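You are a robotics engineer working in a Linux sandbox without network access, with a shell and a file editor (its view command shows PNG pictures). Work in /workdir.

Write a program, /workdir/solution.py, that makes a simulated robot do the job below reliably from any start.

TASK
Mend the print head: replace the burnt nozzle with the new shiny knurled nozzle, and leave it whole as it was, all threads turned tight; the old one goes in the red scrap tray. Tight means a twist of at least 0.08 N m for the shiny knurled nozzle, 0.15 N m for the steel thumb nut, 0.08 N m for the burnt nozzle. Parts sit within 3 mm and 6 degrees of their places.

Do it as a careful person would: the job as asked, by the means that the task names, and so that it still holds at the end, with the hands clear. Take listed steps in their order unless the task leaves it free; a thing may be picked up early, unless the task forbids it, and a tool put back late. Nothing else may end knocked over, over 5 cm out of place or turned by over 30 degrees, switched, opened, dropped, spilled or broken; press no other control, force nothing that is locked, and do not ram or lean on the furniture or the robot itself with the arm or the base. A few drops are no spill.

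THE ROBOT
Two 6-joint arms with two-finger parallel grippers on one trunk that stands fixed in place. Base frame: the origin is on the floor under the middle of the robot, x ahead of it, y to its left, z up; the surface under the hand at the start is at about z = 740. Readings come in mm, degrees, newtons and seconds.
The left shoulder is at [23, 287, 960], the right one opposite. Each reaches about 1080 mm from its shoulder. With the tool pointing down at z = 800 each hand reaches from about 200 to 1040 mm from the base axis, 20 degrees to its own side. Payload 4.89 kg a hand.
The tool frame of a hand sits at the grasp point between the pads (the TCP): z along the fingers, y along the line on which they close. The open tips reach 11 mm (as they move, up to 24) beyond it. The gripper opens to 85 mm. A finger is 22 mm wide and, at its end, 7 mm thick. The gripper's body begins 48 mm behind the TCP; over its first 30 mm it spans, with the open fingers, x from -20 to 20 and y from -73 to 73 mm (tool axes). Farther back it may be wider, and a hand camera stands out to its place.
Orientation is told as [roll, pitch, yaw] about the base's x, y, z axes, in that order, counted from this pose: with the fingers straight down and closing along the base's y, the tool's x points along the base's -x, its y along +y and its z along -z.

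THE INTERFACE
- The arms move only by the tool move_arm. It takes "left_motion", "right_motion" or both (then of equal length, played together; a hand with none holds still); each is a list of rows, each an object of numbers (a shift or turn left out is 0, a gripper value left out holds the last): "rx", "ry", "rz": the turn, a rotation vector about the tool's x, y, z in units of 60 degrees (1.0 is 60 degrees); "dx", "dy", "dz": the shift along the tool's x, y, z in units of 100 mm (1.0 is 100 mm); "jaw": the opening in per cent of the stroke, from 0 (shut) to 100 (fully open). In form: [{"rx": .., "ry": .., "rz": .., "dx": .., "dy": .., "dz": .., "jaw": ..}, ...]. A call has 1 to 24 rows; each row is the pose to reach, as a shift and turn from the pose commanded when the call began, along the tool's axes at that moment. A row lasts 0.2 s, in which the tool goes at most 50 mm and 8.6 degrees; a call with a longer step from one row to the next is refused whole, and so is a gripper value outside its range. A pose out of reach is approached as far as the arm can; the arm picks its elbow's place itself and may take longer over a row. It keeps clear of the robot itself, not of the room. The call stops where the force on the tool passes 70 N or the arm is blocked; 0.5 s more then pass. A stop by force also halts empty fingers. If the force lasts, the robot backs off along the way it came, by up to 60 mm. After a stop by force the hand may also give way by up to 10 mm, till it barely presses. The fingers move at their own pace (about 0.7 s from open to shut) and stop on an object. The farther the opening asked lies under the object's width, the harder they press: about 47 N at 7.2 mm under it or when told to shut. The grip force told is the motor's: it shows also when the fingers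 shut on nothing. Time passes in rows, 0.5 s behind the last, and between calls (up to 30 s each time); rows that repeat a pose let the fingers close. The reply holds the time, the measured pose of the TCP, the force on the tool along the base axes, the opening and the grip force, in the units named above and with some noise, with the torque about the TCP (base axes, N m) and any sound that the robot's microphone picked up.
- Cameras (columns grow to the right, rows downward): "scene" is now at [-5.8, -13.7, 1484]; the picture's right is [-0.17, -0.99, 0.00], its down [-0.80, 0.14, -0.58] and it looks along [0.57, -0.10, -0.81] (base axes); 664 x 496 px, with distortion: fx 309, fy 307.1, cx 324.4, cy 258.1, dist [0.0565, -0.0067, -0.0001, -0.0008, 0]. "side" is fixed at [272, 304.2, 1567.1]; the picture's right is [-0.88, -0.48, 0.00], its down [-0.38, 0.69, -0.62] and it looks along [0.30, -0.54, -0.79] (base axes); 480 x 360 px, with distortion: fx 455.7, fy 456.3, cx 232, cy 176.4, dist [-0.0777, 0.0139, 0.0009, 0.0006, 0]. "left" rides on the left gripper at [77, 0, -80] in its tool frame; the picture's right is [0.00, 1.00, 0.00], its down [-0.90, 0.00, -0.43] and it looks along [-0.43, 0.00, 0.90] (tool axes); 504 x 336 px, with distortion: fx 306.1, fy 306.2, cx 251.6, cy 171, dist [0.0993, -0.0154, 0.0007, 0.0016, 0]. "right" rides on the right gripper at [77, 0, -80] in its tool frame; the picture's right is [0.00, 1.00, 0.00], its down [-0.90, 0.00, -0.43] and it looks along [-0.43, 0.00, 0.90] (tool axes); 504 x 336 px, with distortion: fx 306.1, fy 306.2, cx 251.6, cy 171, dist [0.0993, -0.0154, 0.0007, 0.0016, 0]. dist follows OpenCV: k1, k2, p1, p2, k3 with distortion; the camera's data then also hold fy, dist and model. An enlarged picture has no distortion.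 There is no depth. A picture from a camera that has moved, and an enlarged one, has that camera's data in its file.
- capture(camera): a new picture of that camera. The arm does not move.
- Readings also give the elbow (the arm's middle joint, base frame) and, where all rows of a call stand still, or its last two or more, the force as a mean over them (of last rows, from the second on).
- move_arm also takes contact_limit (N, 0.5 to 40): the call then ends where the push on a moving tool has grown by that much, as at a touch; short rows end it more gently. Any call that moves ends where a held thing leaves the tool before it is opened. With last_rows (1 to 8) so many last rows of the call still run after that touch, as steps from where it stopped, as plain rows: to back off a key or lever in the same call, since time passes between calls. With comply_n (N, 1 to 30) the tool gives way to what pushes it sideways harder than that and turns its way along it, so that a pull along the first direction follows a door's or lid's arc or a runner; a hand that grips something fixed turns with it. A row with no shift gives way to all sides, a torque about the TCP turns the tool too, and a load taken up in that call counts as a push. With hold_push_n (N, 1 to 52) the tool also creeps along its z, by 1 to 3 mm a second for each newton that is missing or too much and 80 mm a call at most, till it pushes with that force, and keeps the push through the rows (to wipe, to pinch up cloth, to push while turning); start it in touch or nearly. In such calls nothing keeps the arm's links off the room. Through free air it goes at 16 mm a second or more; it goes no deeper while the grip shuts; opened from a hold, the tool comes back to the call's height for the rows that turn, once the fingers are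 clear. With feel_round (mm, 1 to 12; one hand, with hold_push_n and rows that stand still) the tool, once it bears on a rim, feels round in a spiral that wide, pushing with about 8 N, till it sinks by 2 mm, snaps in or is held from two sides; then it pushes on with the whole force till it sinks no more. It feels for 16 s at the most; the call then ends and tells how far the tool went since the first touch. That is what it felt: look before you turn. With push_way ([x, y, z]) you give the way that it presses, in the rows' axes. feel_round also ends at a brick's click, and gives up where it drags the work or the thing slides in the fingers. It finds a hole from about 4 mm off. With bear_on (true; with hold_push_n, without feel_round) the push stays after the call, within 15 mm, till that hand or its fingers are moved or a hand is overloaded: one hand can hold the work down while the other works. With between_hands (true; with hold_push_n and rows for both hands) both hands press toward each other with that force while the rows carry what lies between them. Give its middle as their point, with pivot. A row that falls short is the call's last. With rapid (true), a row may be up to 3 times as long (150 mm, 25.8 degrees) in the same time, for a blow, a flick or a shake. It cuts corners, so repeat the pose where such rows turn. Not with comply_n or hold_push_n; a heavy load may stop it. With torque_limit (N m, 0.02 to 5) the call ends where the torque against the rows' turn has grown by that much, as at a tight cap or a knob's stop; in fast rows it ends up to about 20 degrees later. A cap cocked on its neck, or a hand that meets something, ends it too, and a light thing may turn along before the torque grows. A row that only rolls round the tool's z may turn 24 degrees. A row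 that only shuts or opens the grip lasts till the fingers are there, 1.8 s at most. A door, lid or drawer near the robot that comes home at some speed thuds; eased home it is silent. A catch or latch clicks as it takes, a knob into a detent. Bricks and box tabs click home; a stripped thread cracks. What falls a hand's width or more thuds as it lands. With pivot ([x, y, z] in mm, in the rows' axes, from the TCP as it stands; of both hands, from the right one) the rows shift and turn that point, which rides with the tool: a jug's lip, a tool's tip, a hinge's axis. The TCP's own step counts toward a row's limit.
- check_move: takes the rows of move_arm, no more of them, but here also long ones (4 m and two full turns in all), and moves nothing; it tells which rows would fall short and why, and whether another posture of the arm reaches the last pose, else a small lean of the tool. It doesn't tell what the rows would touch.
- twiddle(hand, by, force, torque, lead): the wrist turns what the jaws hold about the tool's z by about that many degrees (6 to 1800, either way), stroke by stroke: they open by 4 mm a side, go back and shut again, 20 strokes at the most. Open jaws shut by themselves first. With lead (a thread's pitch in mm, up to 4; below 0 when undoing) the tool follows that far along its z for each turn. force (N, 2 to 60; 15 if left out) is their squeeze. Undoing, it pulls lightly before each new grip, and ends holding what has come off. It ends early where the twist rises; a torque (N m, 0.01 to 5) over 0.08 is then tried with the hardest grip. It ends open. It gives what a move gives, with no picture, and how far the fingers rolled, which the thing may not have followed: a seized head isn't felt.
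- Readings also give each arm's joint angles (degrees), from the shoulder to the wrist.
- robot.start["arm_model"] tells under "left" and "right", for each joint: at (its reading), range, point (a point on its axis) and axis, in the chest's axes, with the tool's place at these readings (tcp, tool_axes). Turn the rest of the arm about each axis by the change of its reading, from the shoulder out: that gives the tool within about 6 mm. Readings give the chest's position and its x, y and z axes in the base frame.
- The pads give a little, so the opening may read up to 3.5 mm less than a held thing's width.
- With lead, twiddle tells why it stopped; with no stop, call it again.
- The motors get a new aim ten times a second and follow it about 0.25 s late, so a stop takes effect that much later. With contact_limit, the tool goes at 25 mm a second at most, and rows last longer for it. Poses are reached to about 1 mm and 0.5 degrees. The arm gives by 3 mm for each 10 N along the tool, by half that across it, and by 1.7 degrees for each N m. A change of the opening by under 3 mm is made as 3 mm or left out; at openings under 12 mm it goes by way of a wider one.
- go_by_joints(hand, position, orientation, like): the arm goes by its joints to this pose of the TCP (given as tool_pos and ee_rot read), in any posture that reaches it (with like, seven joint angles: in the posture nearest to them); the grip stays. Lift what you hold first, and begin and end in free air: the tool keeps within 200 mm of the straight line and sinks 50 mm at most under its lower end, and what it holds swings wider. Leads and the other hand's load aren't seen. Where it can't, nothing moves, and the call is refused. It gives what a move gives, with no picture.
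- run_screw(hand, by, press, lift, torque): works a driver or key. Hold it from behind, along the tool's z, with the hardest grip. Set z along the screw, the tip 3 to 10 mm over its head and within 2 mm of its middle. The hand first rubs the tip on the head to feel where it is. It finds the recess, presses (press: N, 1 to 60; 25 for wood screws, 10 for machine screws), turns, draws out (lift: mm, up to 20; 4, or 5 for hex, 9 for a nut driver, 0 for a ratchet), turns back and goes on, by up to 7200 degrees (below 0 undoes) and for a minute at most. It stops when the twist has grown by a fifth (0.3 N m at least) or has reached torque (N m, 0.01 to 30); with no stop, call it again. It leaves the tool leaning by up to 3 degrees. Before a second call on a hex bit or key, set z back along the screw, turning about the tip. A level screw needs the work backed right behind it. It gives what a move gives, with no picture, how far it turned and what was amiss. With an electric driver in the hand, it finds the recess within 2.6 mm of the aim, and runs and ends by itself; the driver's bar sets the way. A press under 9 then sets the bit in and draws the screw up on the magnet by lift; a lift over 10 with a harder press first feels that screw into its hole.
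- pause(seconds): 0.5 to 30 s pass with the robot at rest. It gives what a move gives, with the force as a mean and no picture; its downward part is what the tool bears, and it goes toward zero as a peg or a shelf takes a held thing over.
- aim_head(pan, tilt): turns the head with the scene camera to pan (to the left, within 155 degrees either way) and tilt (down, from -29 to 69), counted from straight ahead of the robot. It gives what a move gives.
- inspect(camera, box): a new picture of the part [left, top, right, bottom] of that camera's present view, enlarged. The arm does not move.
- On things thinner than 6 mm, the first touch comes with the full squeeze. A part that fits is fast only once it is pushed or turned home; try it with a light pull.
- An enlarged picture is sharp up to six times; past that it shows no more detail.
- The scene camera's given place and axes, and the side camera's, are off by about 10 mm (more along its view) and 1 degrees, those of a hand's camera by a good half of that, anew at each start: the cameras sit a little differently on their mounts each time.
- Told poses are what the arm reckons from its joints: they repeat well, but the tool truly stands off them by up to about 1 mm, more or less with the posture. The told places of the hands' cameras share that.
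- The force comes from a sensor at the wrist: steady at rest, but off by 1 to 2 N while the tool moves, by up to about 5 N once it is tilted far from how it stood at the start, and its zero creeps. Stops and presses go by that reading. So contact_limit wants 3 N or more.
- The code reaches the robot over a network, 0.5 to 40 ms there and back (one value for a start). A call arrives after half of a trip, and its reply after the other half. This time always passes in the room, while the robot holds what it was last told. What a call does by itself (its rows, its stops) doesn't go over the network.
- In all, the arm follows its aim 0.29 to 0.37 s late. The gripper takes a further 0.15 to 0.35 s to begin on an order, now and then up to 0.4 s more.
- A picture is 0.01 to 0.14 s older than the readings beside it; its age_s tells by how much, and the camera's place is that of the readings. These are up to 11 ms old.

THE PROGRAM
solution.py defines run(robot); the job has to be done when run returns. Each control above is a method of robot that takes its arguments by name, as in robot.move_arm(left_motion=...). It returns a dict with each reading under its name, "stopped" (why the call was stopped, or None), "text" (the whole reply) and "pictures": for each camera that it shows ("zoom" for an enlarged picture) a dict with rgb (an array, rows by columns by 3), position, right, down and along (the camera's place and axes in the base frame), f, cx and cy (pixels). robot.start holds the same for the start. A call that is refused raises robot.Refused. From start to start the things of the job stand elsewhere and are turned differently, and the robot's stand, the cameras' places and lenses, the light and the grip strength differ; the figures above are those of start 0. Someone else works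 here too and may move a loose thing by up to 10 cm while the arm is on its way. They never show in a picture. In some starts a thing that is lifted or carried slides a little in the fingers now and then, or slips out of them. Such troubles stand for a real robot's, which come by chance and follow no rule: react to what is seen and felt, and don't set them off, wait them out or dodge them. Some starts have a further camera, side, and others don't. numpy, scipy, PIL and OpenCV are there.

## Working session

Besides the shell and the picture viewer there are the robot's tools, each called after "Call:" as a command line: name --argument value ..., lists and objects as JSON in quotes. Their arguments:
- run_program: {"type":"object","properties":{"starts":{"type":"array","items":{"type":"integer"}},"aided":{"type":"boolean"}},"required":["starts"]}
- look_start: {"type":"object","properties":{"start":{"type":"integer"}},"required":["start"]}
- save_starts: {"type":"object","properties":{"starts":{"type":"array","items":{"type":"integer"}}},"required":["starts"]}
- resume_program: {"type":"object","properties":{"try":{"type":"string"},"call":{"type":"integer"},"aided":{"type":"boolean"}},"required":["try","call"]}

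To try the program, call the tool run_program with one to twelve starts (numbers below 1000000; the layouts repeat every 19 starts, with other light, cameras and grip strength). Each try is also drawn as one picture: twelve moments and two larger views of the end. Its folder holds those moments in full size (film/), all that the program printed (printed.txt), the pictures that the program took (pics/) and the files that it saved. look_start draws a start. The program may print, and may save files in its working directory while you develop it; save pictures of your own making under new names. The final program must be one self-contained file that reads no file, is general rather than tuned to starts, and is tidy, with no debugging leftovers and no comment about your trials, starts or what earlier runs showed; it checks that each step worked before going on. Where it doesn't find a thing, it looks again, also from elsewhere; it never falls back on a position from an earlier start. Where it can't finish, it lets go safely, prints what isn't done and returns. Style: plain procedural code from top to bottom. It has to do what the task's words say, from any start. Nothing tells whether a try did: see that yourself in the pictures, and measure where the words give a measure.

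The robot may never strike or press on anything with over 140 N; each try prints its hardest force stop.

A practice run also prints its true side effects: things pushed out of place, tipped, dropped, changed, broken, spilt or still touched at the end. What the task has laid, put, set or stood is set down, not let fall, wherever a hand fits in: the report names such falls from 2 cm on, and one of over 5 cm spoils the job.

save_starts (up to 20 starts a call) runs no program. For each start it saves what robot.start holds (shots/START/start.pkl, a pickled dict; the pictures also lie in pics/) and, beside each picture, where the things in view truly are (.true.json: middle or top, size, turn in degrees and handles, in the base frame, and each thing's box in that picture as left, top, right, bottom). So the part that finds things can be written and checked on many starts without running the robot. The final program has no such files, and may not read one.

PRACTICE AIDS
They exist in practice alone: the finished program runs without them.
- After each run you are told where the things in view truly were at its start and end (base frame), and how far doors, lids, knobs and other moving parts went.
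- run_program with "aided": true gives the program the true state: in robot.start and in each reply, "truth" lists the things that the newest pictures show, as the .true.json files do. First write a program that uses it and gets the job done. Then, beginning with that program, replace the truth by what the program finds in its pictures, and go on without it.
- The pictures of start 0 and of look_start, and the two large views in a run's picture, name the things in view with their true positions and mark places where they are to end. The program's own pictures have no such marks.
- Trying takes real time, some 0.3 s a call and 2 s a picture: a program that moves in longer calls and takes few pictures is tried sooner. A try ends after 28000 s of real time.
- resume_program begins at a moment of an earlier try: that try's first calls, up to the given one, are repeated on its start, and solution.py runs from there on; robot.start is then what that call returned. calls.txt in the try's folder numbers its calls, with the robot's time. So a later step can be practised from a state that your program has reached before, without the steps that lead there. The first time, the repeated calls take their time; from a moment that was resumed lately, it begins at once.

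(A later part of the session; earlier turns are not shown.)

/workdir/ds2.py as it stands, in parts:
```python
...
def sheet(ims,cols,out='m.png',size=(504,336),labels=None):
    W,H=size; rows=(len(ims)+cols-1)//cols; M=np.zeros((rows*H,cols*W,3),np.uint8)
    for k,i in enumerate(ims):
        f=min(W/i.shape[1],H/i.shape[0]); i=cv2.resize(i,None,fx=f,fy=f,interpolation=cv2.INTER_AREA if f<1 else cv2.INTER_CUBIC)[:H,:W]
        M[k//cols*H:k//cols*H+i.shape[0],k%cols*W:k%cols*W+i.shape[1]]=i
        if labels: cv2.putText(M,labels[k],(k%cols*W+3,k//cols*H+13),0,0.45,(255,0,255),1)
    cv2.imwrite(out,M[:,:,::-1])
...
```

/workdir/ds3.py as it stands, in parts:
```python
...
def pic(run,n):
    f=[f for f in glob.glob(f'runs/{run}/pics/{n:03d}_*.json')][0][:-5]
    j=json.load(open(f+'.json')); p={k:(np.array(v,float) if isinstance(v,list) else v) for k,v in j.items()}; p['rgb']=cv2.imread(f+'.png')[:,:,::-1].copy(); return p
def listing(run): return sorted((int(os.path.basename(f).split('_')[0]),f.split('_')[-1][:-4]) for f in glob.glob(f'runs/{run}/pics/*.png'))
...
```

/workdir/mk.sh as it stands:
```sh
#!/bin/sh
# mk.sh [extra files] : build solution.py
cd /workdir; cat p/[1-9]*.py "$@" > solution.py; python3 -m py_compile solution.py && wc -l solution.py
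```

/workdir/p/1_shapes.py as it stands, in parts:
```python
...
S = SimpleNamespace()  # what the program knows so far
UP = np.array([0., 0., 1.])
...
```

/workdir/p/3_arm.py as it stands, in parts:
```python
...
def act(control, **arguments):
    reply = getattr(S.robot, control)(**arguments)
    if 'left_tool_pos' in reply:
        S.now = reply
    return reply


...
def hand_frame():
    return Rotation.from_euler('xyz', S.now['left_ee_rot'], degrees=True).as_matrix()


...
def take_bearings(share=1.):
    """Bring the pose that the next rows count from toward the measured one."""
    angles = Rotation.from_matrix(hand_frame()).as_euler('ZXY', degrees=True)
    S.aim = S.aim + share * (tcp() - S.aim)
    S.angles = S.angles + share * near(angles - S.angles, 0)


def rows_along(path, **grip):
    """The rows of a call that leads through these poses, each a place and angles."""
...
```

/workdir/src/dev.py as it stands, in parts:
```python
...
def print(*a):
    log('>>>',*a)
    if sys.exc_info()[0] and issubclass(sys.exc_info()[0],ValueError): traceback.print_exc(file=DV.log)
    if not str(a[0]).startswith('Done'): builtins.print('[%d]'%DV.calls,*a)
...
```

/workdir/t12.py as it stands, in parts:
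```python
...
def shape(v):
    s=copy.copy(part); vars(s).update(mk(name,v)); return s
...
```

Call:
run_program --starts '[420,421,422,423,424,425,426,427,428,429]'

```text
start 420: the program ran to its end; ended at 1313 s after 395 calls; force stops 0; side effects: none; picture: runs/053_start420/film.png
truly, at the start (base frame, mm): cooling duct middle [665.0, -9.0, 824.0], turned -90.0 degrees; shiny knurled nozzle middle [757.0, -95.0, 747.0], turned -66.0 degrees; silicone sock middle [665.0, 13.0, 831.0], turned -90.0 degrees; steel thumb nut middle [665.0, -41.0, 826.0], turned -90.0 degrees; burnt nozzle middle [665.0, 13.0, 831.0], turned -90.0 degrees; red scrap tray top [548.0, 43.0, 744.0], turned -95.0 degrees; sun gear middle [592.0, -230.0, 776.0], turned -90.0 degrees; hand crank middle [591.0, -327.0, 757.0], turned -94.0 degrees; planet gear middle [523.0, -345.0, 751.0], turned -68.0 degrees; planet gear middle [523.0, -270.0, 751.0], turned -79.0 degrees; planet gear middle [523.0, -195.0, 751.0], turned -90.0 degrees; ring gear middle [710.0, -240.0, 746.0], turned -90.0 degrees; gearbox base middle [705.0, -426.0, 769.0], turned -90.0 degrees; shaft cap middle [590.0, -500.0, 747.0], turned 90.0 degrees; skate bearing middle [520.0, -529.0, 755.0], turned -90.0 degrees; scrap tray middle [548.0, 43.0, 752.0], turned -95.0 degrees
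truly, at the end (base frame, mm): cooling duct middle [665.0, -9.0, 824.0], turned -90.0 degrees; shiny knurled nozzle middle [665.0, 13.0, 831.0], turned 64.0 degrees; silicone sock middle [665.0, 13.0, 831.0], turned -131.0 degrees; steel thumb nut middle [665.0, -41.0, 826.0], turned -164.0 degrees; burnt nozzle middle [548.0, 42.0, 761.0], turned -62.0 degrees; red scrap tray top [548.0, 43.0, 744.0], turned -95.0 degrees; scrap tray middle [548.0, 43.0, 752.0], turned -95.0 degrees; nozzle stand middle [550.0, -95.0, 752.0], turned -90.0 degrees; planet gear middle [523.0, -195.0, 751.0], turned -90.0 degrees; sun gear middle [592.0, -230.0, 776.0], turned -90.0 degrees; skate bearing middle [520.0, -583.0, 755.0], turned -90.0 degrees; skate bearing middle [520.0, -529.0, 755.0], turned -90.0 degrees; planet gear middle [523.0, -270.0, 751.0], turned -79.0 degrees; bearing stand middle [520.0, -610.0, 748.0], turned -90.0 degrees; ring gear middle [710.0, -240.0, 746.0], turned -90.0 degrees; brass thumb nut middle [595.0, -565.0, 748.0], turned 90.0 degrees
Done: find and measure the head.
Done: find the new nozzle.
Could not take off the thumb nut: stopped in row 4 (left hand): the held thing left the tool; the commanded pose is now the measured one.
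Done: take off the thumb nut.
Done: take off the cooling duct.
Done: take off the silicone sock.
Done: put the burnt nozzle in the scrap tray.
Done: screw in the new nozzle.
Could not press on the silicone sock: the silicone sock is no longer where it was.
Done: press on the silicone sock.
Done: put on the cooling duct.
Could not screw on the thumb nut: stopped in row 3 (left hand): the held thing left the tool; the commanded pose is now the measured one.
Done: screw on the thumb nut.
Done: see that the burnt nozzle lies in the scrap tray.

start 421: the program ran to its end; ended at 1202 s after 338 calls; force stops 0; side effects: none; picture: runs/053_start421/film.png
truly, at the start (base frame, mm): cooling duct middle [615.0, -10.0, 824.0], turned -90.0 degrees; shiny knurled nozzle middle [567.0, -96.0, 747.0], turned 179.0 degrees; silicone sock middle [615.0, 13.0, 831.0], turned -90.0 degrees; steel thumb nut middle [615.0, -41.0, 826.0], turned -90.0 degrees; burnt nozzle middle [615.0, 13.0, 831.0], turned -90.0 degrees; red scrap tray top [632.0, 106.0, 744.0], turned -90.0 degrees; sun gear middle [542.0, -230.0, 776.0], turned -90.0 degrees; ring gear middle [660.0, -240.0, 746.0], turned -90.0 degrees; hand crank middle [540.0, -327.0, 757.0], turned -94.0 degrees; planet gear middle [473.0, -270.0, 751.0], turned -79.0 degrees; planet gear middle [473.0, -195.0, 751.0], turned -90.0 degrees; planet gear middle [473.0, -345.0, 751.0], turned -68.0 degrees; gearbox base middle [655.0, -426.0, 769.0], turned -90.0 degrees; nozzle stand middle [500.0, -95.0, 752.0], turned -90.0 degrees; shaft cap middle [540.0, -500.0, 747.0], turned 90.0 degrees; print head leaflet middle [866.0, -75.0, 873.0], turned -92.0 degrees
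truly, at the end (base frame, mm): cooling duct middle [614.0, -9.0, 824.0], turned -90.0 degrees; shiny knurled nozzle middle [615.0, 13.0, 831.0], turned 67.0 degrees; silicone sock middle [615.0, 13.0, 831.0], turned -100.0 degrees; steel thumb nut middle [615.0, -41.0, 826.0], turned 18.0 degrees; burnt nozzle middle [632.0, 106.0, 761.0], turned 147.0 degrees; red scrap tray top [632.0, 106.0, 744.0], turned -90.0 degrees; scrap tray middle [632.0, 106.0, 752.0], turned -90.0 degrees; print head leaflet middle [866.0, -75.0, 873.0], turned -92.0 degrees; nozzle stand middle [500.0, -95.0, 752.0], turned -90.0 degrees; skate bearing middle [470.0, -583.0, 755.0], turned -90.0 degrees; skate bearing middle [470.0, -529.0, 755.0], turned -90.0 degrees; bearing stand middle [470.0, -610.0, 748.0], turned -90.0 degrees; brass thumb nut middle [545.0, -565.0, 748.0], turned 90.0 degrees; shaft cap middle [540.0, -500.0, 747.0], turned 90.0 degrees; brass thumb nut middle [545.0, -625.0, 748.0], turned 90.0 degrees; sun gear middle [542.0, -230.0, 776.0], turned -90.0 degrees
Done: find and measure the head.
Done: find the new nozzle.
Done: take off the thumb nut.
Done: take off the cooling duct.
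Done: take off the silicone sock.
Done: put the burnt nozzle in the scrap tray.
Done: screw in the new nozzle.
Done: press on the silicone sock.
Done: put on the cooling duct.
Done: screw on the thumb nut.
Done: see that the burnt nozzle lies in the scrap tray.

start 422: the program ran to its end; ended at 1243 s after 354 calls; force stops 0; side effects: none; picture: runs/053_start422/film.png
truly, at the start (base frame, mm): cooling duct middle [615.0, 40.0, 824.0], turned -90.0 degrees; shiny knurled nozzle middle [621.0, -64.0, 747.0], turned -143.0 degrees; silicone sock middle [615.0, 63.0, 831.0], turned -90.0 degrees; steel thumb nut middle [615.0, 9.0, 826.0], turned -90.0 degrees; burnt nozzle middle [615.0, 63.0, 831.0], turned -90.0 degrees; red scrap tray top [513.0, 79.0, 744.0], turned 113.0 degrees; sun gear middle [542.0, -180.0, 776.0], turned -90.0 degrees; planet gear middle [473.0, -220.0, 751.0], turned -79.0 degrees; planet gear middle [473.0, -145.0, 751.0], turned -90.0 degrees; hand crank middle [540.0, -277.0, 757.0], turned -94.0 degrees; planet gear middle [473.0, -295.0, 751.0], turned -68.0 degrees; ring gear middle [660.0, -190.0, 746.0], turned -90.0 degrees; nozzle stand middle [500.0, -45.0, 752.0], turned -90.0 degrees; gearbox base middle [655.0, -376.0, 769.0], turned -90.0 degrees; shaft cap middle [540.0, -450.0, 747.0], turned 90.0 degrees; scrap tray middle [513.0, 79.0, 752.0], turned 113.0 degrees
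truly, at the end (base frame, mm): cooling duct middle [615.0, 41.0, 824.0], turned -90.0 degrees; shiny knurled nozzle middle [615.0, 63.0, 831.0], turned 70.0 degrees; silicone sock middle [615.0, 63.0, 831.0], turned -96.0 degrees; steel thumb nut middle [615.0, 9.0, 826.0], turned 23.0 degrees; burnt nozzle middle [515.0, 80.0, 761.0], turned -23.0 degrees; red scrap tray top [513.0, 79.0, 744.0], turned 113.0 degrees; scrap tray middle [513.0, 79.0, 752.0], turned 113.0 degrees; nozzle stand middle [500.0, -45.0, 752.0], turned -90.0 degrees; planet gear middle [473.0, -145.0, 751.0], turned -90.0 degrees; sun gear middle [542.0, -180.0, 776.0], turned -90.0 degrees; skate bearing middle [470.0, -533.0, 755.0], turned -90.0 degrees; skate bearing middle [470.0, -479.0, 755.0], turned -90.0 degrees; bearing stand middle [470.0, -560.0, 748.0], turned -90.0 degrees; planet gear middle [473.0, -220.0, 751.0], turned -79.0 degrees; ring gear middle [660.0, -190.0, 746.0], turned -90.0 degrees; brass thumb nut middle [545.0, -575.0, 748.0], turned 90.0 degrees
Done: find and measure the head.
Done: find the new nozzle.
Done: take off the thumb nut.
Done: take off the cooling duct.
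Done: take off the silicone sock.
Done: put the burnt nozzle in the scrap tray.
Done: screw in the new nozzle.
Done: press on the silicone sock.
Done: put on the cooling duct.
Done: screw on the thumb nut.
Done: see that the burnt nozzle lies in the scrap tray.

start 423: the program ran to its end; ended at 1216 s after 359 calls; force stops 0; side effects: none; picture: runs/053_start423/film.png
truly, at the start (base frame, mm): cooling duct middle [515.0, 140.0, 824.0], turned -90.0 degrees; shiny knurled nozzle middle [645.0, 116.0, 747.0], turned -91.0 degrees; silicone sock middle [515.0, 163.0, 831.0], turned -90.0 degrees; steel thumb nut middle [515.0, 109.0, 826.0], turned -90.0 degrees; burnt nozzle middle [515.0, 163.0, 831.0], turned -90.0 degrees; red scrap tray top [424.0, 208.0, 744.0], turned -15.0 degrees; sun gear middle [442.0, -80.0, 776.0], turned -90.0 degrees; planet gear middle [373.0, -45.0, 751.0], turned -90.0 degrees; ring gear middle [560.0, -90.0, 746.0], turned -90.0 degrees; scrap tray middle [424.0, 208.0, 752.0], turned -15.0 degrees; planet gear middle [373.0, -120.0, 751.0], turned -79.0 degrees; nozzle stand middle [400.0, 55.0, 752.0], turned -90.0 degrees; hand crank middle [440.0, -177.0, 757.0], turned -94.0 degrees; planet gear middle [373.0, -195.0, 751.0], turned -68.0 degrees; print head leaflet middle [776.0, 78.0, 873.0], turned -91.0 degrees
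truly, at the end (base frame, mm): cooling duct middle [516.0, 141.0, 824.0], turned -91.0 degrees; shiny knurled nozzle middle [515.0, 163.0, 831.0], turned 48.0 degrees; silicone sock middle [515.0, 163.0, 831.0], turned -83.0 degrees; steel thumb nut middle [515.0, 109.0, 826.0], turned -129.0 degrees; burnt nozzle middle [424.0, 209.0, 761.0], turned 30.0 degrees; red scrap tray top [424.0, 208.0, 744.0], turned -15.0 degrees; scrap tray middle [424.0, 208.0, 752.0], turned -15.0 degrees; nozzle stand middle [400.0, 55.0, 752.0], turned -90.0 degrees; planet gear middle [373.0, -45.0, 751.0], turned -90.0 degrees; sun gear middle [442.0, -80.0, 776.0], turned -90.0 degrees; brass thumb nut middle [445.0, -475.0, 748.0], turned 90.0 degrees; skate bearing middle [370.0, -433.0, 755.0], turned -90.0 degrees; bearing stand middle [370.0, -460.0, 748.0], turned -90.0 degrees; brass thumb nut middle [445.0, -415.0, 748.0], turned 90.0 degrees; ring gear middle [560.0, -90.0, 746.0], turned -90.0 degrees; skate bearing middle [370.0, -379.0, 755.0], turned -90.0 degrees
Done: find and measure the head.
Done: find the new nozzle.
Done: take off the thumb nut.
Done: take off the cooling duct.
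Done: take off the silicone sock.
Done: put the burnt nozzle in the scrap tray.
Done: screw in the new nozzle.
Done: press on the silicone sock.
Done: put on the cooling duct.
Done: screw on the thumb nut.
Done: see that the burnt nozzle lies in the scrap tray.

start 424: the program ran to its end; ended at 710 s after 211 calls; force stops 0; side effects: none; picture: runs/053_start424/film.png
truly, at the start (base frame, mm): cooling duct middle [515.0, 141.0, 824.0], turned -90.0 degrees; shiny knurled nozzle middle [370.0, 107.0, 747.0], turned 146.0 degrees; silicone sock middle [515.0, 163.0, 831.0], turned -90.0 degrees; steel thumb nut middle [515.0, 109.0, 826.0], turned -90.0 degrees; burnt nozzle middle [515.0, 163.0, 831.0], turned -90.0 degrees; red scrap tray top [395.0, 230.0, 744.0], turned -90.0 degrees; ring gear middle [560.0, -90.0, 746.0], turned -90.0 degrees; sun gear middle [442.0, -80.0, 776.0], turned -90.0 degrees; hand crank middle [440.0, -177.0, 757.0], turned -94.0 degrees; planet gear middle [373.0, -120.0, 751.0], turned -79.0 degrees; planet gear middle [373.0, -45.0, 751.0], turned -90.0 degrees; gearbox base middle [555.0, -276.0, 769.0], turned -90.0 degrees; planet gear middle [373.0, -195.0, 751.0], turned -68.0 degrees; nozzle stand middle [400.0, 55.0, 752.0], turned -90.0 degrees; print head leaflet middle [801.0, 83.0, 873.0], turned -93.0 degrees; scrap tray middle [395.0, 230.0, 752.0], turned -90.0 degrees
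truly, at the end (base frame, mm): cooling duct middle [624.0, 172.0, 750.0], turned -30.0 degrees; shiny knurled nozzle middle [422.0, 110.0, 748.0], turned 72.0 degrees; silicone sock middle [487.0, 31.0, 752.0], turned -45.0 degrees; steel thumb nut middle [606.0, 110.0, 747.0], turned 75.0 degrees; burnt nozzle middle [395.0, 230.0, 761.0], turned -46.0 degrees; red scrap tray top [395.0, 230.0, 744.0], turned -90.0 degrees; nozzle stand middle [400.0, 55.0, 752.0], turned -90.0 degrees; scrap tray middle [395.0, 230.0, 752.0], turned -90.0 degrees; planet gear middle [373.0, -45.0, 751.0], turned -90.0 degrees; sun gear middle [442.0, -80.0, 776.0], turned -90.0 degrees; planet gear middle [373.0, -120.0, 751.0], turned -79.0 degrees; ring gear middle [560.0, -90.0, 746.0], turned -90.0 degrees; hand crank middle [440.0, -177.0, 757.0], turned -94.0 degrees; planet gear middle [373.0, -195.0, 751.0], turned -68.0 degrees; brass thumb nut middle [445.0, -475.0, 748.0], turned 90.0 degrees; skate bearing middle [370.0, -433.0, 755.0], turned -90.0 degrees
Done: find and measure the head.
Done: find the new nozzle.
Done: take off the thumb nut.
Done: take off the cooling duct.
Done: take off the silicone sock.
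Done: put the burnt nozzle in the scrap tray.
Could not screw in the new nozzle: the new nozzle is no longer where it was.
Could not screw in the new nozzle: a pose was out of reach.
While letting go: a pose was out of reach.
While letting go: a pose was out of reach.
While letting go: a pose was out of reach.
While letting go: a pose was out of reach.
While letting go: a pose was out of reach.
While letting go: a pose was out of reach.
While letting go: a pose was out of reach.
While letting go: a pose was out of reach.
Not done: screw in the new nozzle; press on the silicone sock; put on the cooling duct; screw on the thumb nut; see that the burnt nozzle lies in the scrap tray.

start 425: the program ran to its end; ended at 1246 s after 370 calls; force stops 0; side effects: none; picture: runs/053_start425/film.png
truly, at the start (base frame, mm): cooling duct middle [615.0, -60.0, 824.0], turned -90.0 degrees; shiny knurled nozzle middle [671.0, -171.0, 747.0], turned -101.0 degrees; silicone sock middle [615.0, -37.0, 831.0], turned -90.0 degrees; steel thumb nut middle [615.0, -91.0, 826.0], turned -90.0 degrees; burnt nozzle middle [615.0, -37.0, 831.0], turned -90.0 degrees; red scrap tray top [712.0, -43.0, 744.0], turned -103.0 degrees; gearbox base middle [655.0, -476.0, 769.0], turned -90.0 degrees; ring gear middle [660.0, -290.0, 746.0], turned -90.0 degrees; hand crank middle [540.0, -377.0, 757.0], turned -94.0 degrees; sun gear middle [542.0, -280.0, 776.0], turned -90.0 degrees; gearbox leaflet middle [879.0, -565.0, 873.0], turned -90.0 degrees; planet gear middle [473.0, -395.0, 751.0], turned -68.0 degrees; shaft cap middle [540.0, -550.0, 747.0], turned 90.0 degrees; planet gear middle [473.0, -320.0, 751.0], turned -79.0 degrees; brass thumb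 nut middle [545.0, -615.0, 748.0], turned 90.0 degrees; planet gear middle [473.0, -245.0, 751.0], turned -90.0 degrees
truly, at the end (base frame, mm): cooling duct middle [615.0, -59.0, 824.0], turned -90.0 degrees; shiny knurled nozzle middle [615.0, -37.0, 831.0], turned 56.0 degrees; silicone sock middle [615.0, -37.0, 831.0], turned -103.0 degrees; steel thumb nut middle [615.0, -91.0, 826.0], turned 46.0 degrees; burnt nozzle middle [713.0, -44.0, 761.0], turned -87.0 degrees; red scrap tray top [712.0, -43.0, 744.0], turned -103.0 degrees; scrap tray middle [712.0, -43.0, 752.0], turned -103.0 degrees; print head leaflet middle [884.0, -117.0, 873.0], turned -90.0 degrees; nozzle stand middle [500.0, -145.0, 752.0], turned -90.0 degrees; ring gear middle [660.0, -290.0, 746.0], turned -90.0 degrees; sun gear middle [542.0, -280.0, 776.0], turned -90.0 degrees; skate bearing middle [470.0, -579.0, 755.0], turned -90.0 degrees; skate bearing middle [470.0, -633.0, 755.0], turned -90.0 degrees; planet gear middle [473.0, -245.0, 751.0], turned -90.0 degrees; bearing stand middle [470.0, -660.0, 748.0], turned -90.0 degrees; shaft cap middle [540.0, -550.0, 747.0], turned 90.0 degrees
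Done: find and measure the head.
Done: find the new nozzle.
Could not take off the thumb nut: stopped in row 3 (left hand): the held thing left the tool; the commanded pose is now the measured one.
Done: take off the thumb nut.
Done: take off the cooling duct.
Done: take off the silicone sock.
Done: put the burnt nozzle in the scrap tray.
Done: screw in the new nozzle.
Could not press on the silicone sock: the silicone sock is no longer where it was.
Done: press on the silicone sock.
Done: put on the cooling duct.
Done: screw on the thumb nut.
Done: see that the burnt nozzle lies in the scrap tray.

start 426: the program ran to its end; ended at 1191 s after 332 calls; force stops 0; side effects: none; picture: runs/053_start426/film.png
truly, at the start (base frame, mm): cooling duct middle [565.0, 91.0, 824.0], turned -90.0 degrees; shiny knurled nozzle middle [637.0, 8.0, 747.0], turned 108.0 degrees; silicone sock middle [565.0, 113.0, 831.0], turned -90.0 degrees; steel thumb nut middle [565.0, 59.0, 826.0], turned -90.0 degrees; burnt nozzle middle [565.0, 113.0, 831.0], turned -90.0 degrees; red scrap tray top [476.0, 119.0, 744.0], turned 174.0 degrees; sun gear middle [492.0, -130.0, 776.0], turned -90.0 degrees; ring gear middle [610.0, -140.0, 746.0], turned -90.0 degrees; hand crank middle [491.0, -227.0, 757.0], turned -94.0 degrees; planet gear middle [423.0, -95.0, 751.0], turned -90.0 degrees; planet gear middle [423.0, -170.0, 751.0], turned -79.0 degrees; planet gear middle [423.0, -245.0, 751.0], turned -68.0 degrees; nozzle stand middle [450.0, 5.0, 752.0], turned -90.0 degrees; gearbox base middle [605.0, -326.0, 769.0], turned -90.0 degrees; print head leaflet middle [827.0, 25.0, 873.0], turned -88.0 degrees; scrap tray middle [476.0, 119.0, 752.0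], turned 174.0 degrees
truly, at the end (base frame, mm): cooling duct middle [565.0, 91.0, 824.0], turned -90.0 degrees; shiny knurled nozzle middle [565.0, 113.0, 831.0], turned 73.0 degrees; silicone sock middle [565.0, 113.0, 831.0], turned -93.0 degrees; steel thumb nut middle [565.0, 59.0, 826.0], turned 20.0 degrees; burnt nozzle middle [477.0, 119.0, 761.0], turned -71.0 degrees; red scrap tray top [476.0, 119.0, 744.0], turned 174.0 degrees; scrap tray middle [476.0, 119.0, 752.0], turned 174.0 degrees; nozzle stand middle [450.0, 5.0, 752.0], turned -90.0 degrees; planet gear middle [423.0, -95.0, 751.0], turned -90.0 degrees; sun gear middle [492.0, -130.0, 776.0], turned -90.0 degrees; skate bearing middle [420.0, -483.0, 755.0], turned -90.0 degrees; bearing stand middle [420.0, -510.0, 748.0], turned -90.0 degrees; planet gear middle [423.0, -170.0, 751.0], turned -79.0 degrees; ring gear middle [610.0, -140.0, 746.0], turned -90.0 degrees; brass thumb nut middle [495.0, -525.0, 748.0], turned 90.0 degrees; skate bearing middle [420.0, -429.0, 755.0], turned -90.0 degrees
Done: find and measure the head.
Done: find the new nozzle.
Done: take off the thumb nut.
Done: take off the cooling duct.
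Done: take off the silicone sock.
Done: put the burnt nozzle in the scrap tray.
Done: screw in the new nozzle.
Done: press on the silicone sock.
Done: put on the cooling duct.
Done: screw on the thumb nut.
Done: see that the burnt nozzle lies in the scrap tray.

start 427: the program ran to its end; ended at 1231 s after 340 calls; force stops 0; side effects: none; picture: runs/053_start427/film.png
truly, at the start (base frame, mm): cooling duct middle [465.0, 40.0, 824.0], turned -90.0 degrees; shiny knurled nozzle middle [408.0, -47.0, 747.0], turned -177.0 degrees; silicone sock middle [465.0, 63.0, 831.0], turned -90.0 degrees; steel thumb nut middle [465.0, 9.0, 826.0], turned -90.0 degrees; burnt nozzle middle [465.0, 63.0, 831.0], turned -90.0 degrees; red scrap tray top [341.0, 75.0, 744.0], turned -90.0 degrees; ring gear middle [510.0, -190.0, 746.0], turned -90.0 degrees; sun gear middle [392.0, -180.0, 776.0], turned -90.0 degrees; hand crank middle [390.0, -277.0, 757.0], turned -94.0 degrees; gearbox base middle [505.0, -376.0, 769.0], turned -90.0 degrees; planet gear middle [323.0, -220.0, 751.0], turned -79.0 degrees; print head leaflet middle [730.0, -24.0, 873.0], turned -86.0 degrees; scrap tray middle [341.0, 75.0, 752.0], turned -90.0 degrees; planet gear middle [323.0, -295.0, 751.0], turned -68.0 degrees; planet gear middle [323.0, -145.0, 751.0], turned -90.0 degrees; gearbox leaflet middle [729.0, -465.0, 873.0], turned -90.0 degrees
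truly, at the end (base frame, mm): cooling duct middle [465.0, 40.0, 824.0], turned -90.0 degrees; shiny knurled nozzle middle [465.0, 63.0, 831.0], turned 67.0 degrees; silicone sock middle [465.0, 63.0, 831.0], turned -77.0 degrees; steel thumb nut middle [465.0, 9.0, 826.0], turned -107.0 degrees; burnt nozzle middle [340.0, 76.0, 761.0], turned -59.0 degrees; red scrap tray top [341.0, 75.0, 744.0], turned -90.0 degrees; scrap tray middle [341.0, 75.0, 752.0], turned -90.0 degrees; nozzle stand middle [350.0, -45.0, 752.0], turned -90.0 degrees; planet gear middle [323.0, -145.0, 751.0], turned -90.0 degrees; sun gear middle [392.0, -180.0, 776.0], turned -90.0 degrees; brass thumb nut middle [395.0, -575.0, 748.0], turned 90.0 degrees; brass thumb nut middle [395.0, -515.0, 748.0], turned 90.0 degrees; skate bearing middle [320.0, -533.0, 755.0], turned -90.0 degrees; planet gear middle [323.0, -220.0, 751.0], turned -79.0 degrees; skate bearing middle [320.0, -479.0, 755.0], turned -90.0 degrees; three-armed cover middle [509.0, -577.0, 751.0], turned -82.0 degrees
Done: find and measure the head.
Done: find the new nozzle.
Done: take off the thumb nut.
Done: take off the cooling duct.
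Done: take off the silicone sock.
Done: put the burnt nozzle in the scrap tray.
Done: screw in the new nozzle.
Done: press on the silicone sock.
Done: put on the cooling duct.
Done: screw on the thumb nut.
Done: see that the burnt nozzle lies in the scrap tray.

start 428: the program ran to its end; ended at 1457 s after 469 calls; force stops 0; side effects: none; picture: runs/053_start428/film.png
truly, at the start (base frame, mm): cooling duct middle [665.0, 90.0, 824.0], turned -90.0 degrees; shiny knurled nozzle middle [616.0, 206.0, 747.0], turned -2.0 degrees; silicone sock middle [665.0, 113.0, 831.0], turned -90.0 degrees; steel thumb nut middle [665.0, 59.0, 826.0], turned -90.0 degrees; burnt nozzle middle [665.0, 113.0, 831.0], turned -90.0 degrees; red scrap tray top [532.0, 123.0, 744.0], turned 75.0 degrees; sun gear middle [592.0, -130.0, 776.0], turned -90.0 degrees; planet gear middle [523.0, -170.0, 751.0], turned -79.0 degrees; planet gear middle [523.0, -95.0, 751.0], turned -90.0 degrees; planet gear middle [523.0, -245.0, 751.0], turned -68.0 degrees; hand crank middle [590.0, -227.0, 757.0], turned -94.0 degrees; nozzle stand middle [550.0, 5.0, 752.0], turned -90.0 degrees; ring gear middle [710.0, -140.0, 746.0], turned -90.0 degrees; gearbox base middle [705.0, -326.0, 769.0], turned -90.0 degrees; shaft cap middle [590.0, -400.0, 747.0], turned 90.0 degrees; skate bearing middle [520.0, -429.0, 755.0], turned -90.0 degrees
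truly, at the end (base frame, mm): cooling duct middle [666.0, 91.0, 824.0], turned -91.0 degrees; shiny knurled nozzle middle [665.0, 113.0, 831.0], turned 69.0 degrees; silicone sock middle [665.0, 113.0, 831.0], turned -91.0 degrees; steel thumb nut middle [665.0, 59.0, 826.0], turned 169.0 degrees; burnt nozzle middle [531.0, 123.0, 761.0], turned 75.0 degrees; red scrap tray top [532.0, 123.0, 744.0], turned 75.0 degrees; scrap tray middle [532.0, 123.0, 752.0], turned 75.0 degrees; nozzle stand middle [550.0, 5.0, 752.0], turned -90.0 degrees; planet gear middle [523.0, -95.0, 751.0], turned -90.0 degrees; sun gear middle [592.0, -130.0, 776.0], turned -90.0 degrees; planet gear middle [523.0, -170.0, 751.0], turned -79.0 degrees; skate bearing middle [520.0, -483.0, 755.0], turned -90.0 degrees; bearing stand middle [520.0, -510.0, 748.0], turned -90.0 degrees; ring gear middle [710.0, -140.0, 746.0], turned -90.0 degrees; skate bearing middle [520.0, -429.0, 755.0], turned -90.0 degrees; brass thumb nut middle [595.0, -525.0, 748.0], turned 90.0 degrees
Done: find and measure the head.
Done: find the new nozzle.
Done: take off the thumb nut.
Done: take off the cooling duct.
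Done: take off the silicone sock.
Done: put the burnt nozzle in the scrap tray.
Done: screw in the new nozzle.
Done: press on the silicone sock.
Done: put on the cooling duct.
Could not screw on the thumb nut: stopped in row 4 (left hand): the held thing left the tool; the commanded pose is now the measured one.
Done: screw on the thumb nut.
Done: see that the burnt nozzle lies in the scrap tray.

start 429: the program ran to its end; ended at 1247 s after 370 calls; force stops 0; side effects: none; picture: runs/053_start429/film.png
truly, at the start (base frame, mm): cooling duct middle [665.0, -9.0, 824.0], turned -90.0 degrees; shiny knurled nozzle middle [750.0, -39.0, 747.0], turned -145.0 degrees; silicone sock middle [665.0, 13.0, 831.0], turned -90.0 degrees; steel thumb nut middle [665.0, -41.0, 826.0], turned -90.0 degrees; burnt nozzle middle [665.0, 13.0, 831.0], turned -90.0 degrees; red scrap tray top [549.0, 6.0, 744.0], turned -139.0 degrees; sun gear middle [592.0, -230.0, 776.0], turned -90.0 degrees; hand crank middle [591.0, -327.0, 757.0], turned -94.0 degrees; ring gear middle [710.0, -240.0, 746.0], turned -90.0 degrees; planet gear middle [523.0, -270.0, 751.0], turned -79.0 degrees; planet gear middle [523.0, -345.0, 751.0], turned -68.0 degrees; planet gear middle [523.0, -195.0, 751.0], turned -90.0 degrees; gearbox base middle [705.0, -426.0, 769.0], turned -90.0 degrees; scrap tray middle [549.0, 6.0, 752.0], turned -139.0 degrees; shaft cap middle [590.0, -500.0, 747.0], turned 90.0 degrees; nozzle stand middle [550.0, -95.0, 752.0], turned -90.0 degrees
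truly, at the end (base frame, mm): cooling duct middle [665.0, -9.0, 824.0], turned -90.0 degrees; shiny knurled nozzle middle [665.0, 13.0, 831.0], turned 14.0 degrees; silicone sock middle [665.0, 13.0, 831.0], turned -168.0 degrees; steel thumb nut middle [665.0, -41.0, 826.0], turned 5.0 degrees; burnt nozzle middle [548.0, 7.0, 761.0], turned 56.0 degrees; red scrap tray top [549.0, 6.0, 744.0], turned -139.0 degrees; scrap tray middle [549.0, 6.0, 752.0], turned -139.0 degrees; nozzle stand middle [550.0, -95.0, 752.0], turned -90.0 degrees; planet gear middle [523.0, -195.0, 751.0], turned -90.0 degrees; sun gear middle [592.0, -230.0, 776.0], turned -90.0 degrees; planet gear middle [523.0, -270.0, 751.0], turned -79.0 degrees; ring gear middle [710.0, -240.0, 746.0], turned -90.0 degrees; skate bearing middle [520.0, -583.0, 755.0], turned -90.0 degrees; skate bearing middle [520.0, -529.0, 755.0], turned -90.0 degrees; bearing stand middle [520.0, -610.0, 748.0], turned -90.0 degrees; print head leaflet middle [913.0, -68.0, 873.0], turned -86.0 degrees
Done: find and measure the head.
Done: find the new nozzle.
Done: take off the thumb nut.
Done: take off the cooling duct.
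Done: take off the silicone sock.
Done: put the burnt nozzle in the scrap tray.
Done: screw in the new nozzle.
Done: press on the silicone sock.
Done: put on the cooling duct.
Done: screw on the thumb nut.
Done: see that the burnt nozzle lies in the scrap tray.
```

```bash
cd /workdir; sed -n 160,215p runs/053_start424/calls.txt | tr '\n' ';'; ls runs/053_start424/film; cat > t68.py <<'EOF'
exec(open('ds3.py').read())
run='053_start424'
L=[n for n,k in listing(run) if n>185]
print(L)
for n in L:
    p=pic(run,n); print(n,p['position'].round(),p['along'].round(2),p['right'].round(2))
L=L[-16:]
sheet([pic(run,n)['rgb'] for n in L],4,size=(300,200),labels=[str(n) for n in L])
a=cv2.imread('m.png'); b=cv2.imread(sorted(glob.glob(f'runs/{run}/film/*.png'))[-1]); b=cv2.resize(b,None,fx=a.shape[0]/b.shape[0]*0.6,fy=a.shape[0]/b.shape[0]*0.6)
M=np.zeros((a.shape[0],a.shape[1]+b.shape[1],3),np.uint8); M[:,:a.shape[1]]=a; M[:b.shape[0],a.shape[1]:]=b; cv2.imwrite('m.png',M)
EOF
python3 t68.py
```

```text
160 619.7 s inspect;161 625.3 s move_arm;162 628.8 s move_arm;163 628.9 s inspect;164 631.0 s move_arm;165 631.1 s inspect;166 635.0 s move_arm;167 635.0 s inspect;168 636.0 s check_move;169 638.9 s move_arm;170 641.9 s move_arm;171 644.8 s move_arm;172 644.8 s inspect;173 647.0 s move_arm;174 648.3 s move_arm;175 649.4 s move_arm;176 650.7 s move_arm;177 653.6 s move_arm;178 653.6 s inspect;179 656.2 s move_arm;180 656.2 s capture;181 659.6 s move_arm;182 659.6 s capture;183 662.9 s move_arm;184 662.9 s capture;185 666.3 s move_arm;186 666.3 s capture;187 668.9 s move_arm;188 669.0 s inspect;189 673.4 s move_arm;190 673.4 s inspect;191 678.0 s move_arm;192 678.0 s capture;193 681.4 s move_arm;194 681.4 s capture;195 684.7 s move_arm;196 684.7 s capture;197 688.1 s move_arm;198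 688.1 s capture;199 688.6 s check_move;200 693.5 s move_arm;201 697.7 s move_arm;202 701.1 s move_arm;203 703.2 s move_arm;204 704.1 s move_arm;205 705.0 s move_arm;206 705.9 s move_arm;207 706.8 s move_arm;208 707.7 s move_arm;209 708.6 s move_arm;210 709.5 s move_arm;211 710.5 s move_arm;00_0s.png
01_21s.png
02_37s.png
03_56s.png
04_75s.png
05_96s.png
06_227s.png
07_328s.png
08_395s.png
09_530s.png
10_625s.png
11_710s.png
[189, 191, 193, 198, 204, 206, 209, 211, 213, 215, 217, 219, 221, 223, 225]
189 [470. 251. 980.] [-0.42 -0.12 -0.9 ] [ 0.27 -0.96 -0.  ]
191 [445.  86. 980.] [-0.41  0.12 -0.9 ] [-0.27 -0.96 -0.  ]
193 [403. 177. 980.] [-0.17 -0.39 -0.9 ] [ 0.92 -0.4   0.  ]
198 [307. 150. 879.] [ 0.36 -0.24 -0.9 ] [0.57 0.82 0.  ]
204 [402. 178. 980.] [-0.17 -0.4  -0.9 ] [ 0.92 -0.4   0.  ]
206 [ 557.  188. 1119.] [-0.37 -0.22 -0.9 ] [ 0.51 -0.86  0.  ]
209 [ 492.  205. 1120.] [ 0.22 -0.37 -0.9 ] [ 0.86  0.51 -0.  ]
211 [ 475.  140. 1120.] [ 0.37  0.22 -0.9 ] [-0.51  0.86  0.  ]
213 [ 539.  123. 1120.] [-0.21  0.37 -0.9 ] [-0.86 -0.51 -0.  ]
215 [407.  35. 979.] [ 0.11  0.42 -0.9 ] [-0.97  0.24  0.  ]
217 [347. 129. 980.] [ 0.42 -0.11 -0.9 ] [ 0.24  0.97 -0.  ]
219 [ 444.   64. 1120.] [-0.16  0.41 -0.9 ] [-0.93 -0.36 -0.  ]
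221 [ 383.   91. 1120.] [ 0.4   0.16 -0.9 ] [-0.35  0.93  0.  ]
223 [ 409.  152. 1120.] [ 0.15 -0.4  -0.9 ] [0.94 0.35 0.  ]
225 [ 470.  126. 1120.] [-0.4  -0.16 -0.9 ] [ 0.35 -0.94  0.  ]
```

View /workdir/m.png

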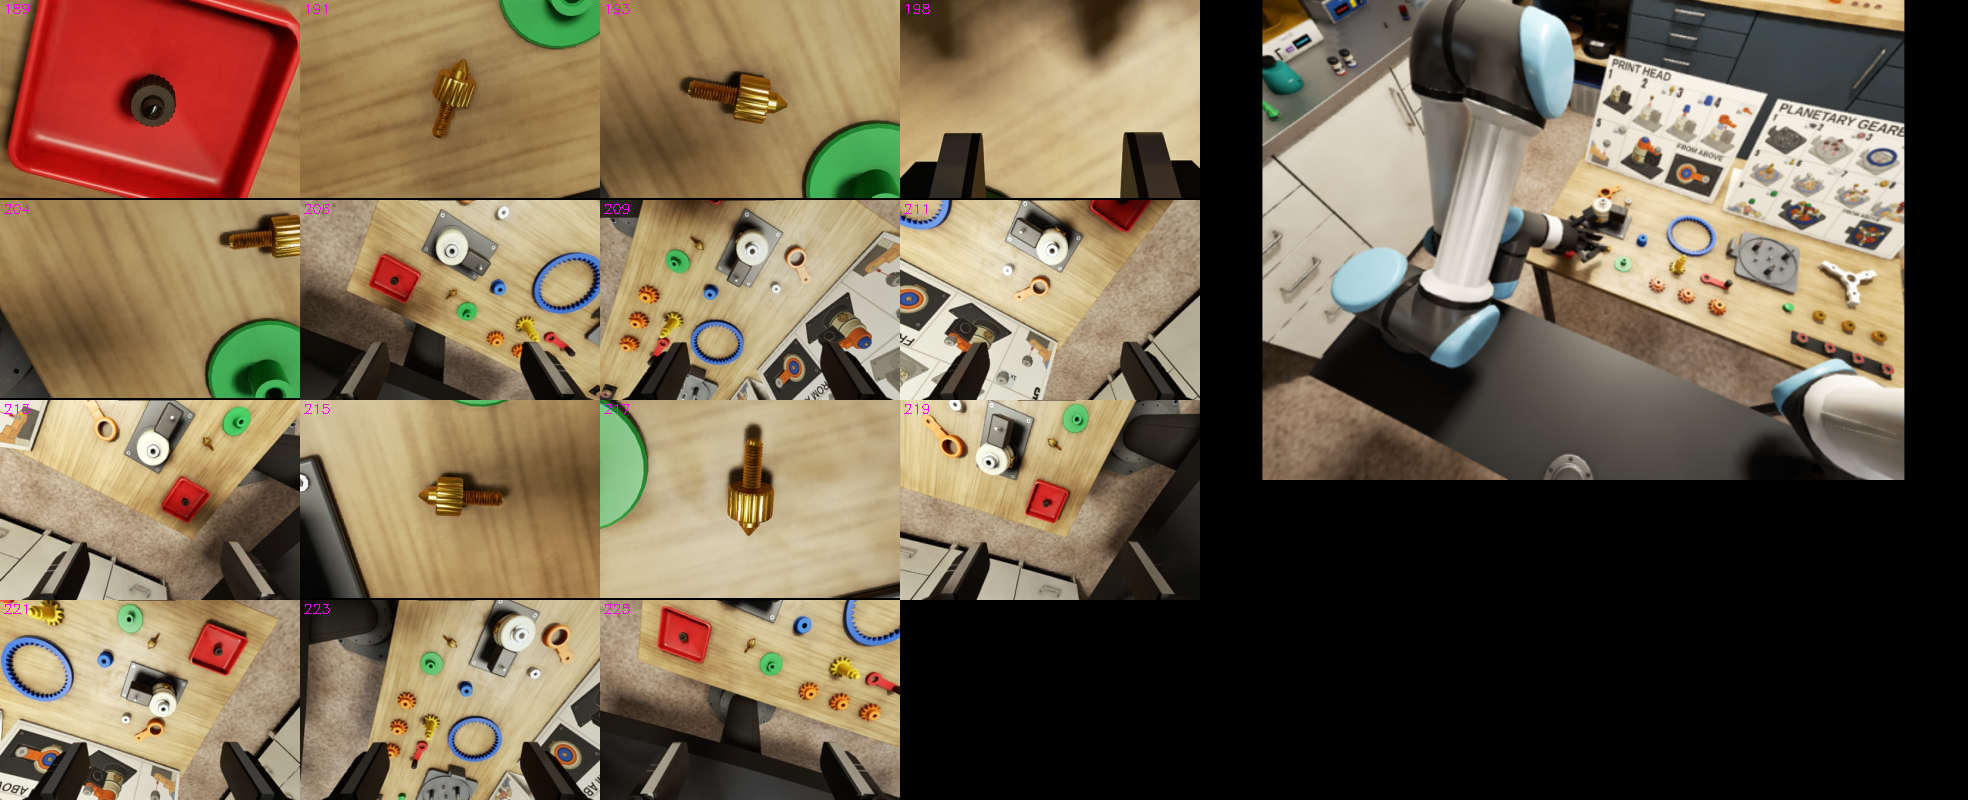

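```bash
cd /workdir && cat > src/probe.py <<'EOF'


def run(robot):
    np.set_printoptions(precision=1, suppress=True)
    print(robot.start['text'][:1500])
    vars(S).update(robot=robot, now=robot.start, table=740., aim=np.zeros(3), angles=np.zeros(3))
    take_bearings(); print(S.aim, S.angles)
    z = hand_frame()[:, 2]
    for name, goal in (('back', np.r_[S.aim + 30 * z, S.angles]), ('up', np.r_[S.aim + 50 * UP, S.angles]),
                       ('upright', np.r_[S.aim + 50 * UP, S.angles * [1, 0, 0]]), ('unlean', np.r_[S.aim, S.angles * [1, 0, 0]])):
        print(name, act('check_move', left_motion=rows_along(np.linspace(np.r_[S.aim, S.angles], goal, 5)[1:]))['text'][:700])
EOF
./mk.sh src/probe.py
```

```text
1433 solution.py
```

Call:
resume_program --try "053_start424" --call 202

```text
start 424: the program ran to its end; ended at 701 s after 4 calls; force stops 0; side effects: none; picture: runs/054_start424/film.png
truly, at the start (base frame, mm): cooling duct middle [515.0, 141.0, 824.0], turned -90.0 degrees; shiny knurled nozzle middle [370.0, 107.0, 747.0], turned 146.0 degrees; silicone sock middle [515.0, 163.0, 831.0], turned -90.0 degrees; steel thumb nut middle [515.0, 109.0, 826.0], turned -90.0 degrees; burnt nozzle middle [515.0, 163.0, 831.0], turned -90.0 degrees; red scrap tray top [395.0, 230.0, 744.0], turned -90.0 degrees; ring gear middle [560.0, -90.0, 746.0], turned -90.0 degrees; sun gear middle [442.0, -80.0, 776.0], turned -90.0 degrees; hand crank middle [440.0, -177.0, 757.0], turned -94.0 degrees; planet gear middle [373.0, -120.0, 751.0], turned -79.0 degrees; planet gear middle [373.0, -45.0, 751.0], turned -90.0 degrees; gearbox base middle [555.0, -276.0, 769.0], turned -90.0 degrees; planet gear middle [373.0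, -195.0, 751.0], turned -68.0 degrees; nozzle stand middle [400.0, 55.0, 752.0], turned -90.0 degrees; print head leaflet middle [801.0, 83.0, 873.0], turned -93.0 degrees; scrap tray middle [395.0, 230.0, 752.0], turned -90.0 degrees
truly, at the end (base frame, mm): cooling duct middle [624.0, 172.0, 750.0], turned -30.0 degrees; shiny knurled nozzle middle [422.0, 110.0, 748.0], turned 72.0 degrees; silicone sock middle [487.0, 31.0, 752.0], turned -45.0 degrees; steel thumb nut middle [606.0, 110.0, 747.0], turned 75.0 degrees; burnt nozzle middle [395.0, 230.0, 761.0], turned -46.0 degrees; red scrap tray top [395.0, 230.0, 744.0], turned -90.0 degrees; nozzle stand middle [400.0, 55.0, 752.0], turned -90.0 degrees; scrap tray middle [395.0, 230.0, 752.0], turned -90.0 degrees; planet gear middle [373.0, -45.0, 751.0], turned -90.0 degrees; sun gear middle [442.0, -80.0, 776.0], turned -90.0 degrees; planet gear middle [373.0, -120.0, 751.0], turned -79.0 degrees; ring gear middle [560.0, -90.0, 746.0], turned -90.0 degrees; hand crank middle [440.0, -177.0, 757.0], turned -94.0 degrees; planet gear middle [373.0, -195.0, 751.0], turned -68.0 degrees; brass thumb nut middle [445.0, -475.0, 748.0], turned 90.0 degrees; skate bearing middle [370.0, -433.0, 755.0], turned -90.0 degrees
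time_s: 701.1
left_tool_pos: [400.5, 134.7, 837.0]
left_ee_rot: [-0.3, 50.0, 132.2]
left_contact_force: [-0.6, -0.7, -0.6]
left_moment: [-0.04, -0.12, 0.16]
left_gripper_width: 25.9
left_finger_force: 0.0
left_joint angles: [3.9, 35.2, 0.0, 159.0, 235.0, 58.2, 148.4]
left_elbow: [304.0, 396.0, 1307.0]
right_tool_pos: [399.9, -560.1, 1100.3]
right_ee_rot: [0.0, 0.0, 0.0]
right_contact_force: [-0.4, -0.7, 0.2]
right_moment: [0.08, -0.07, 0.01]
right_gripper_width: 85.1
right_finger_force: 0.1
right_joint angles: [-43.8, -20.6, 0.0, 112.8, 92.3, 90.0, -43.8]
right_elbow: [-43.0, -312.0, 1358.0]
left joints allow a turn about the tool's z of: [320.0, -20.0]
chest position: [0.1, -0.0, 959.9]
chest axes: [[1.0, 0.0, 0.0], [0.0, 1.0, 0.0], [0.0, 0.0, 1.0]]
head pan, tilt: [22.8, 58.5]
[400.5 134.7 837. ] [132.4  -0.2  50. ]
back left hand would fall short: row 2, 3, 4 (row 2: the arm would meet the robot's body; short by 9.0 mm and 0.0 degrees; no clear posture reaches the last pose from here; it does with the tool turned by [-3.0, -12.0, 8.0] degrees about the base axes)
up every row is in reach
upright every row is in reach
unlean every row is in reach
```

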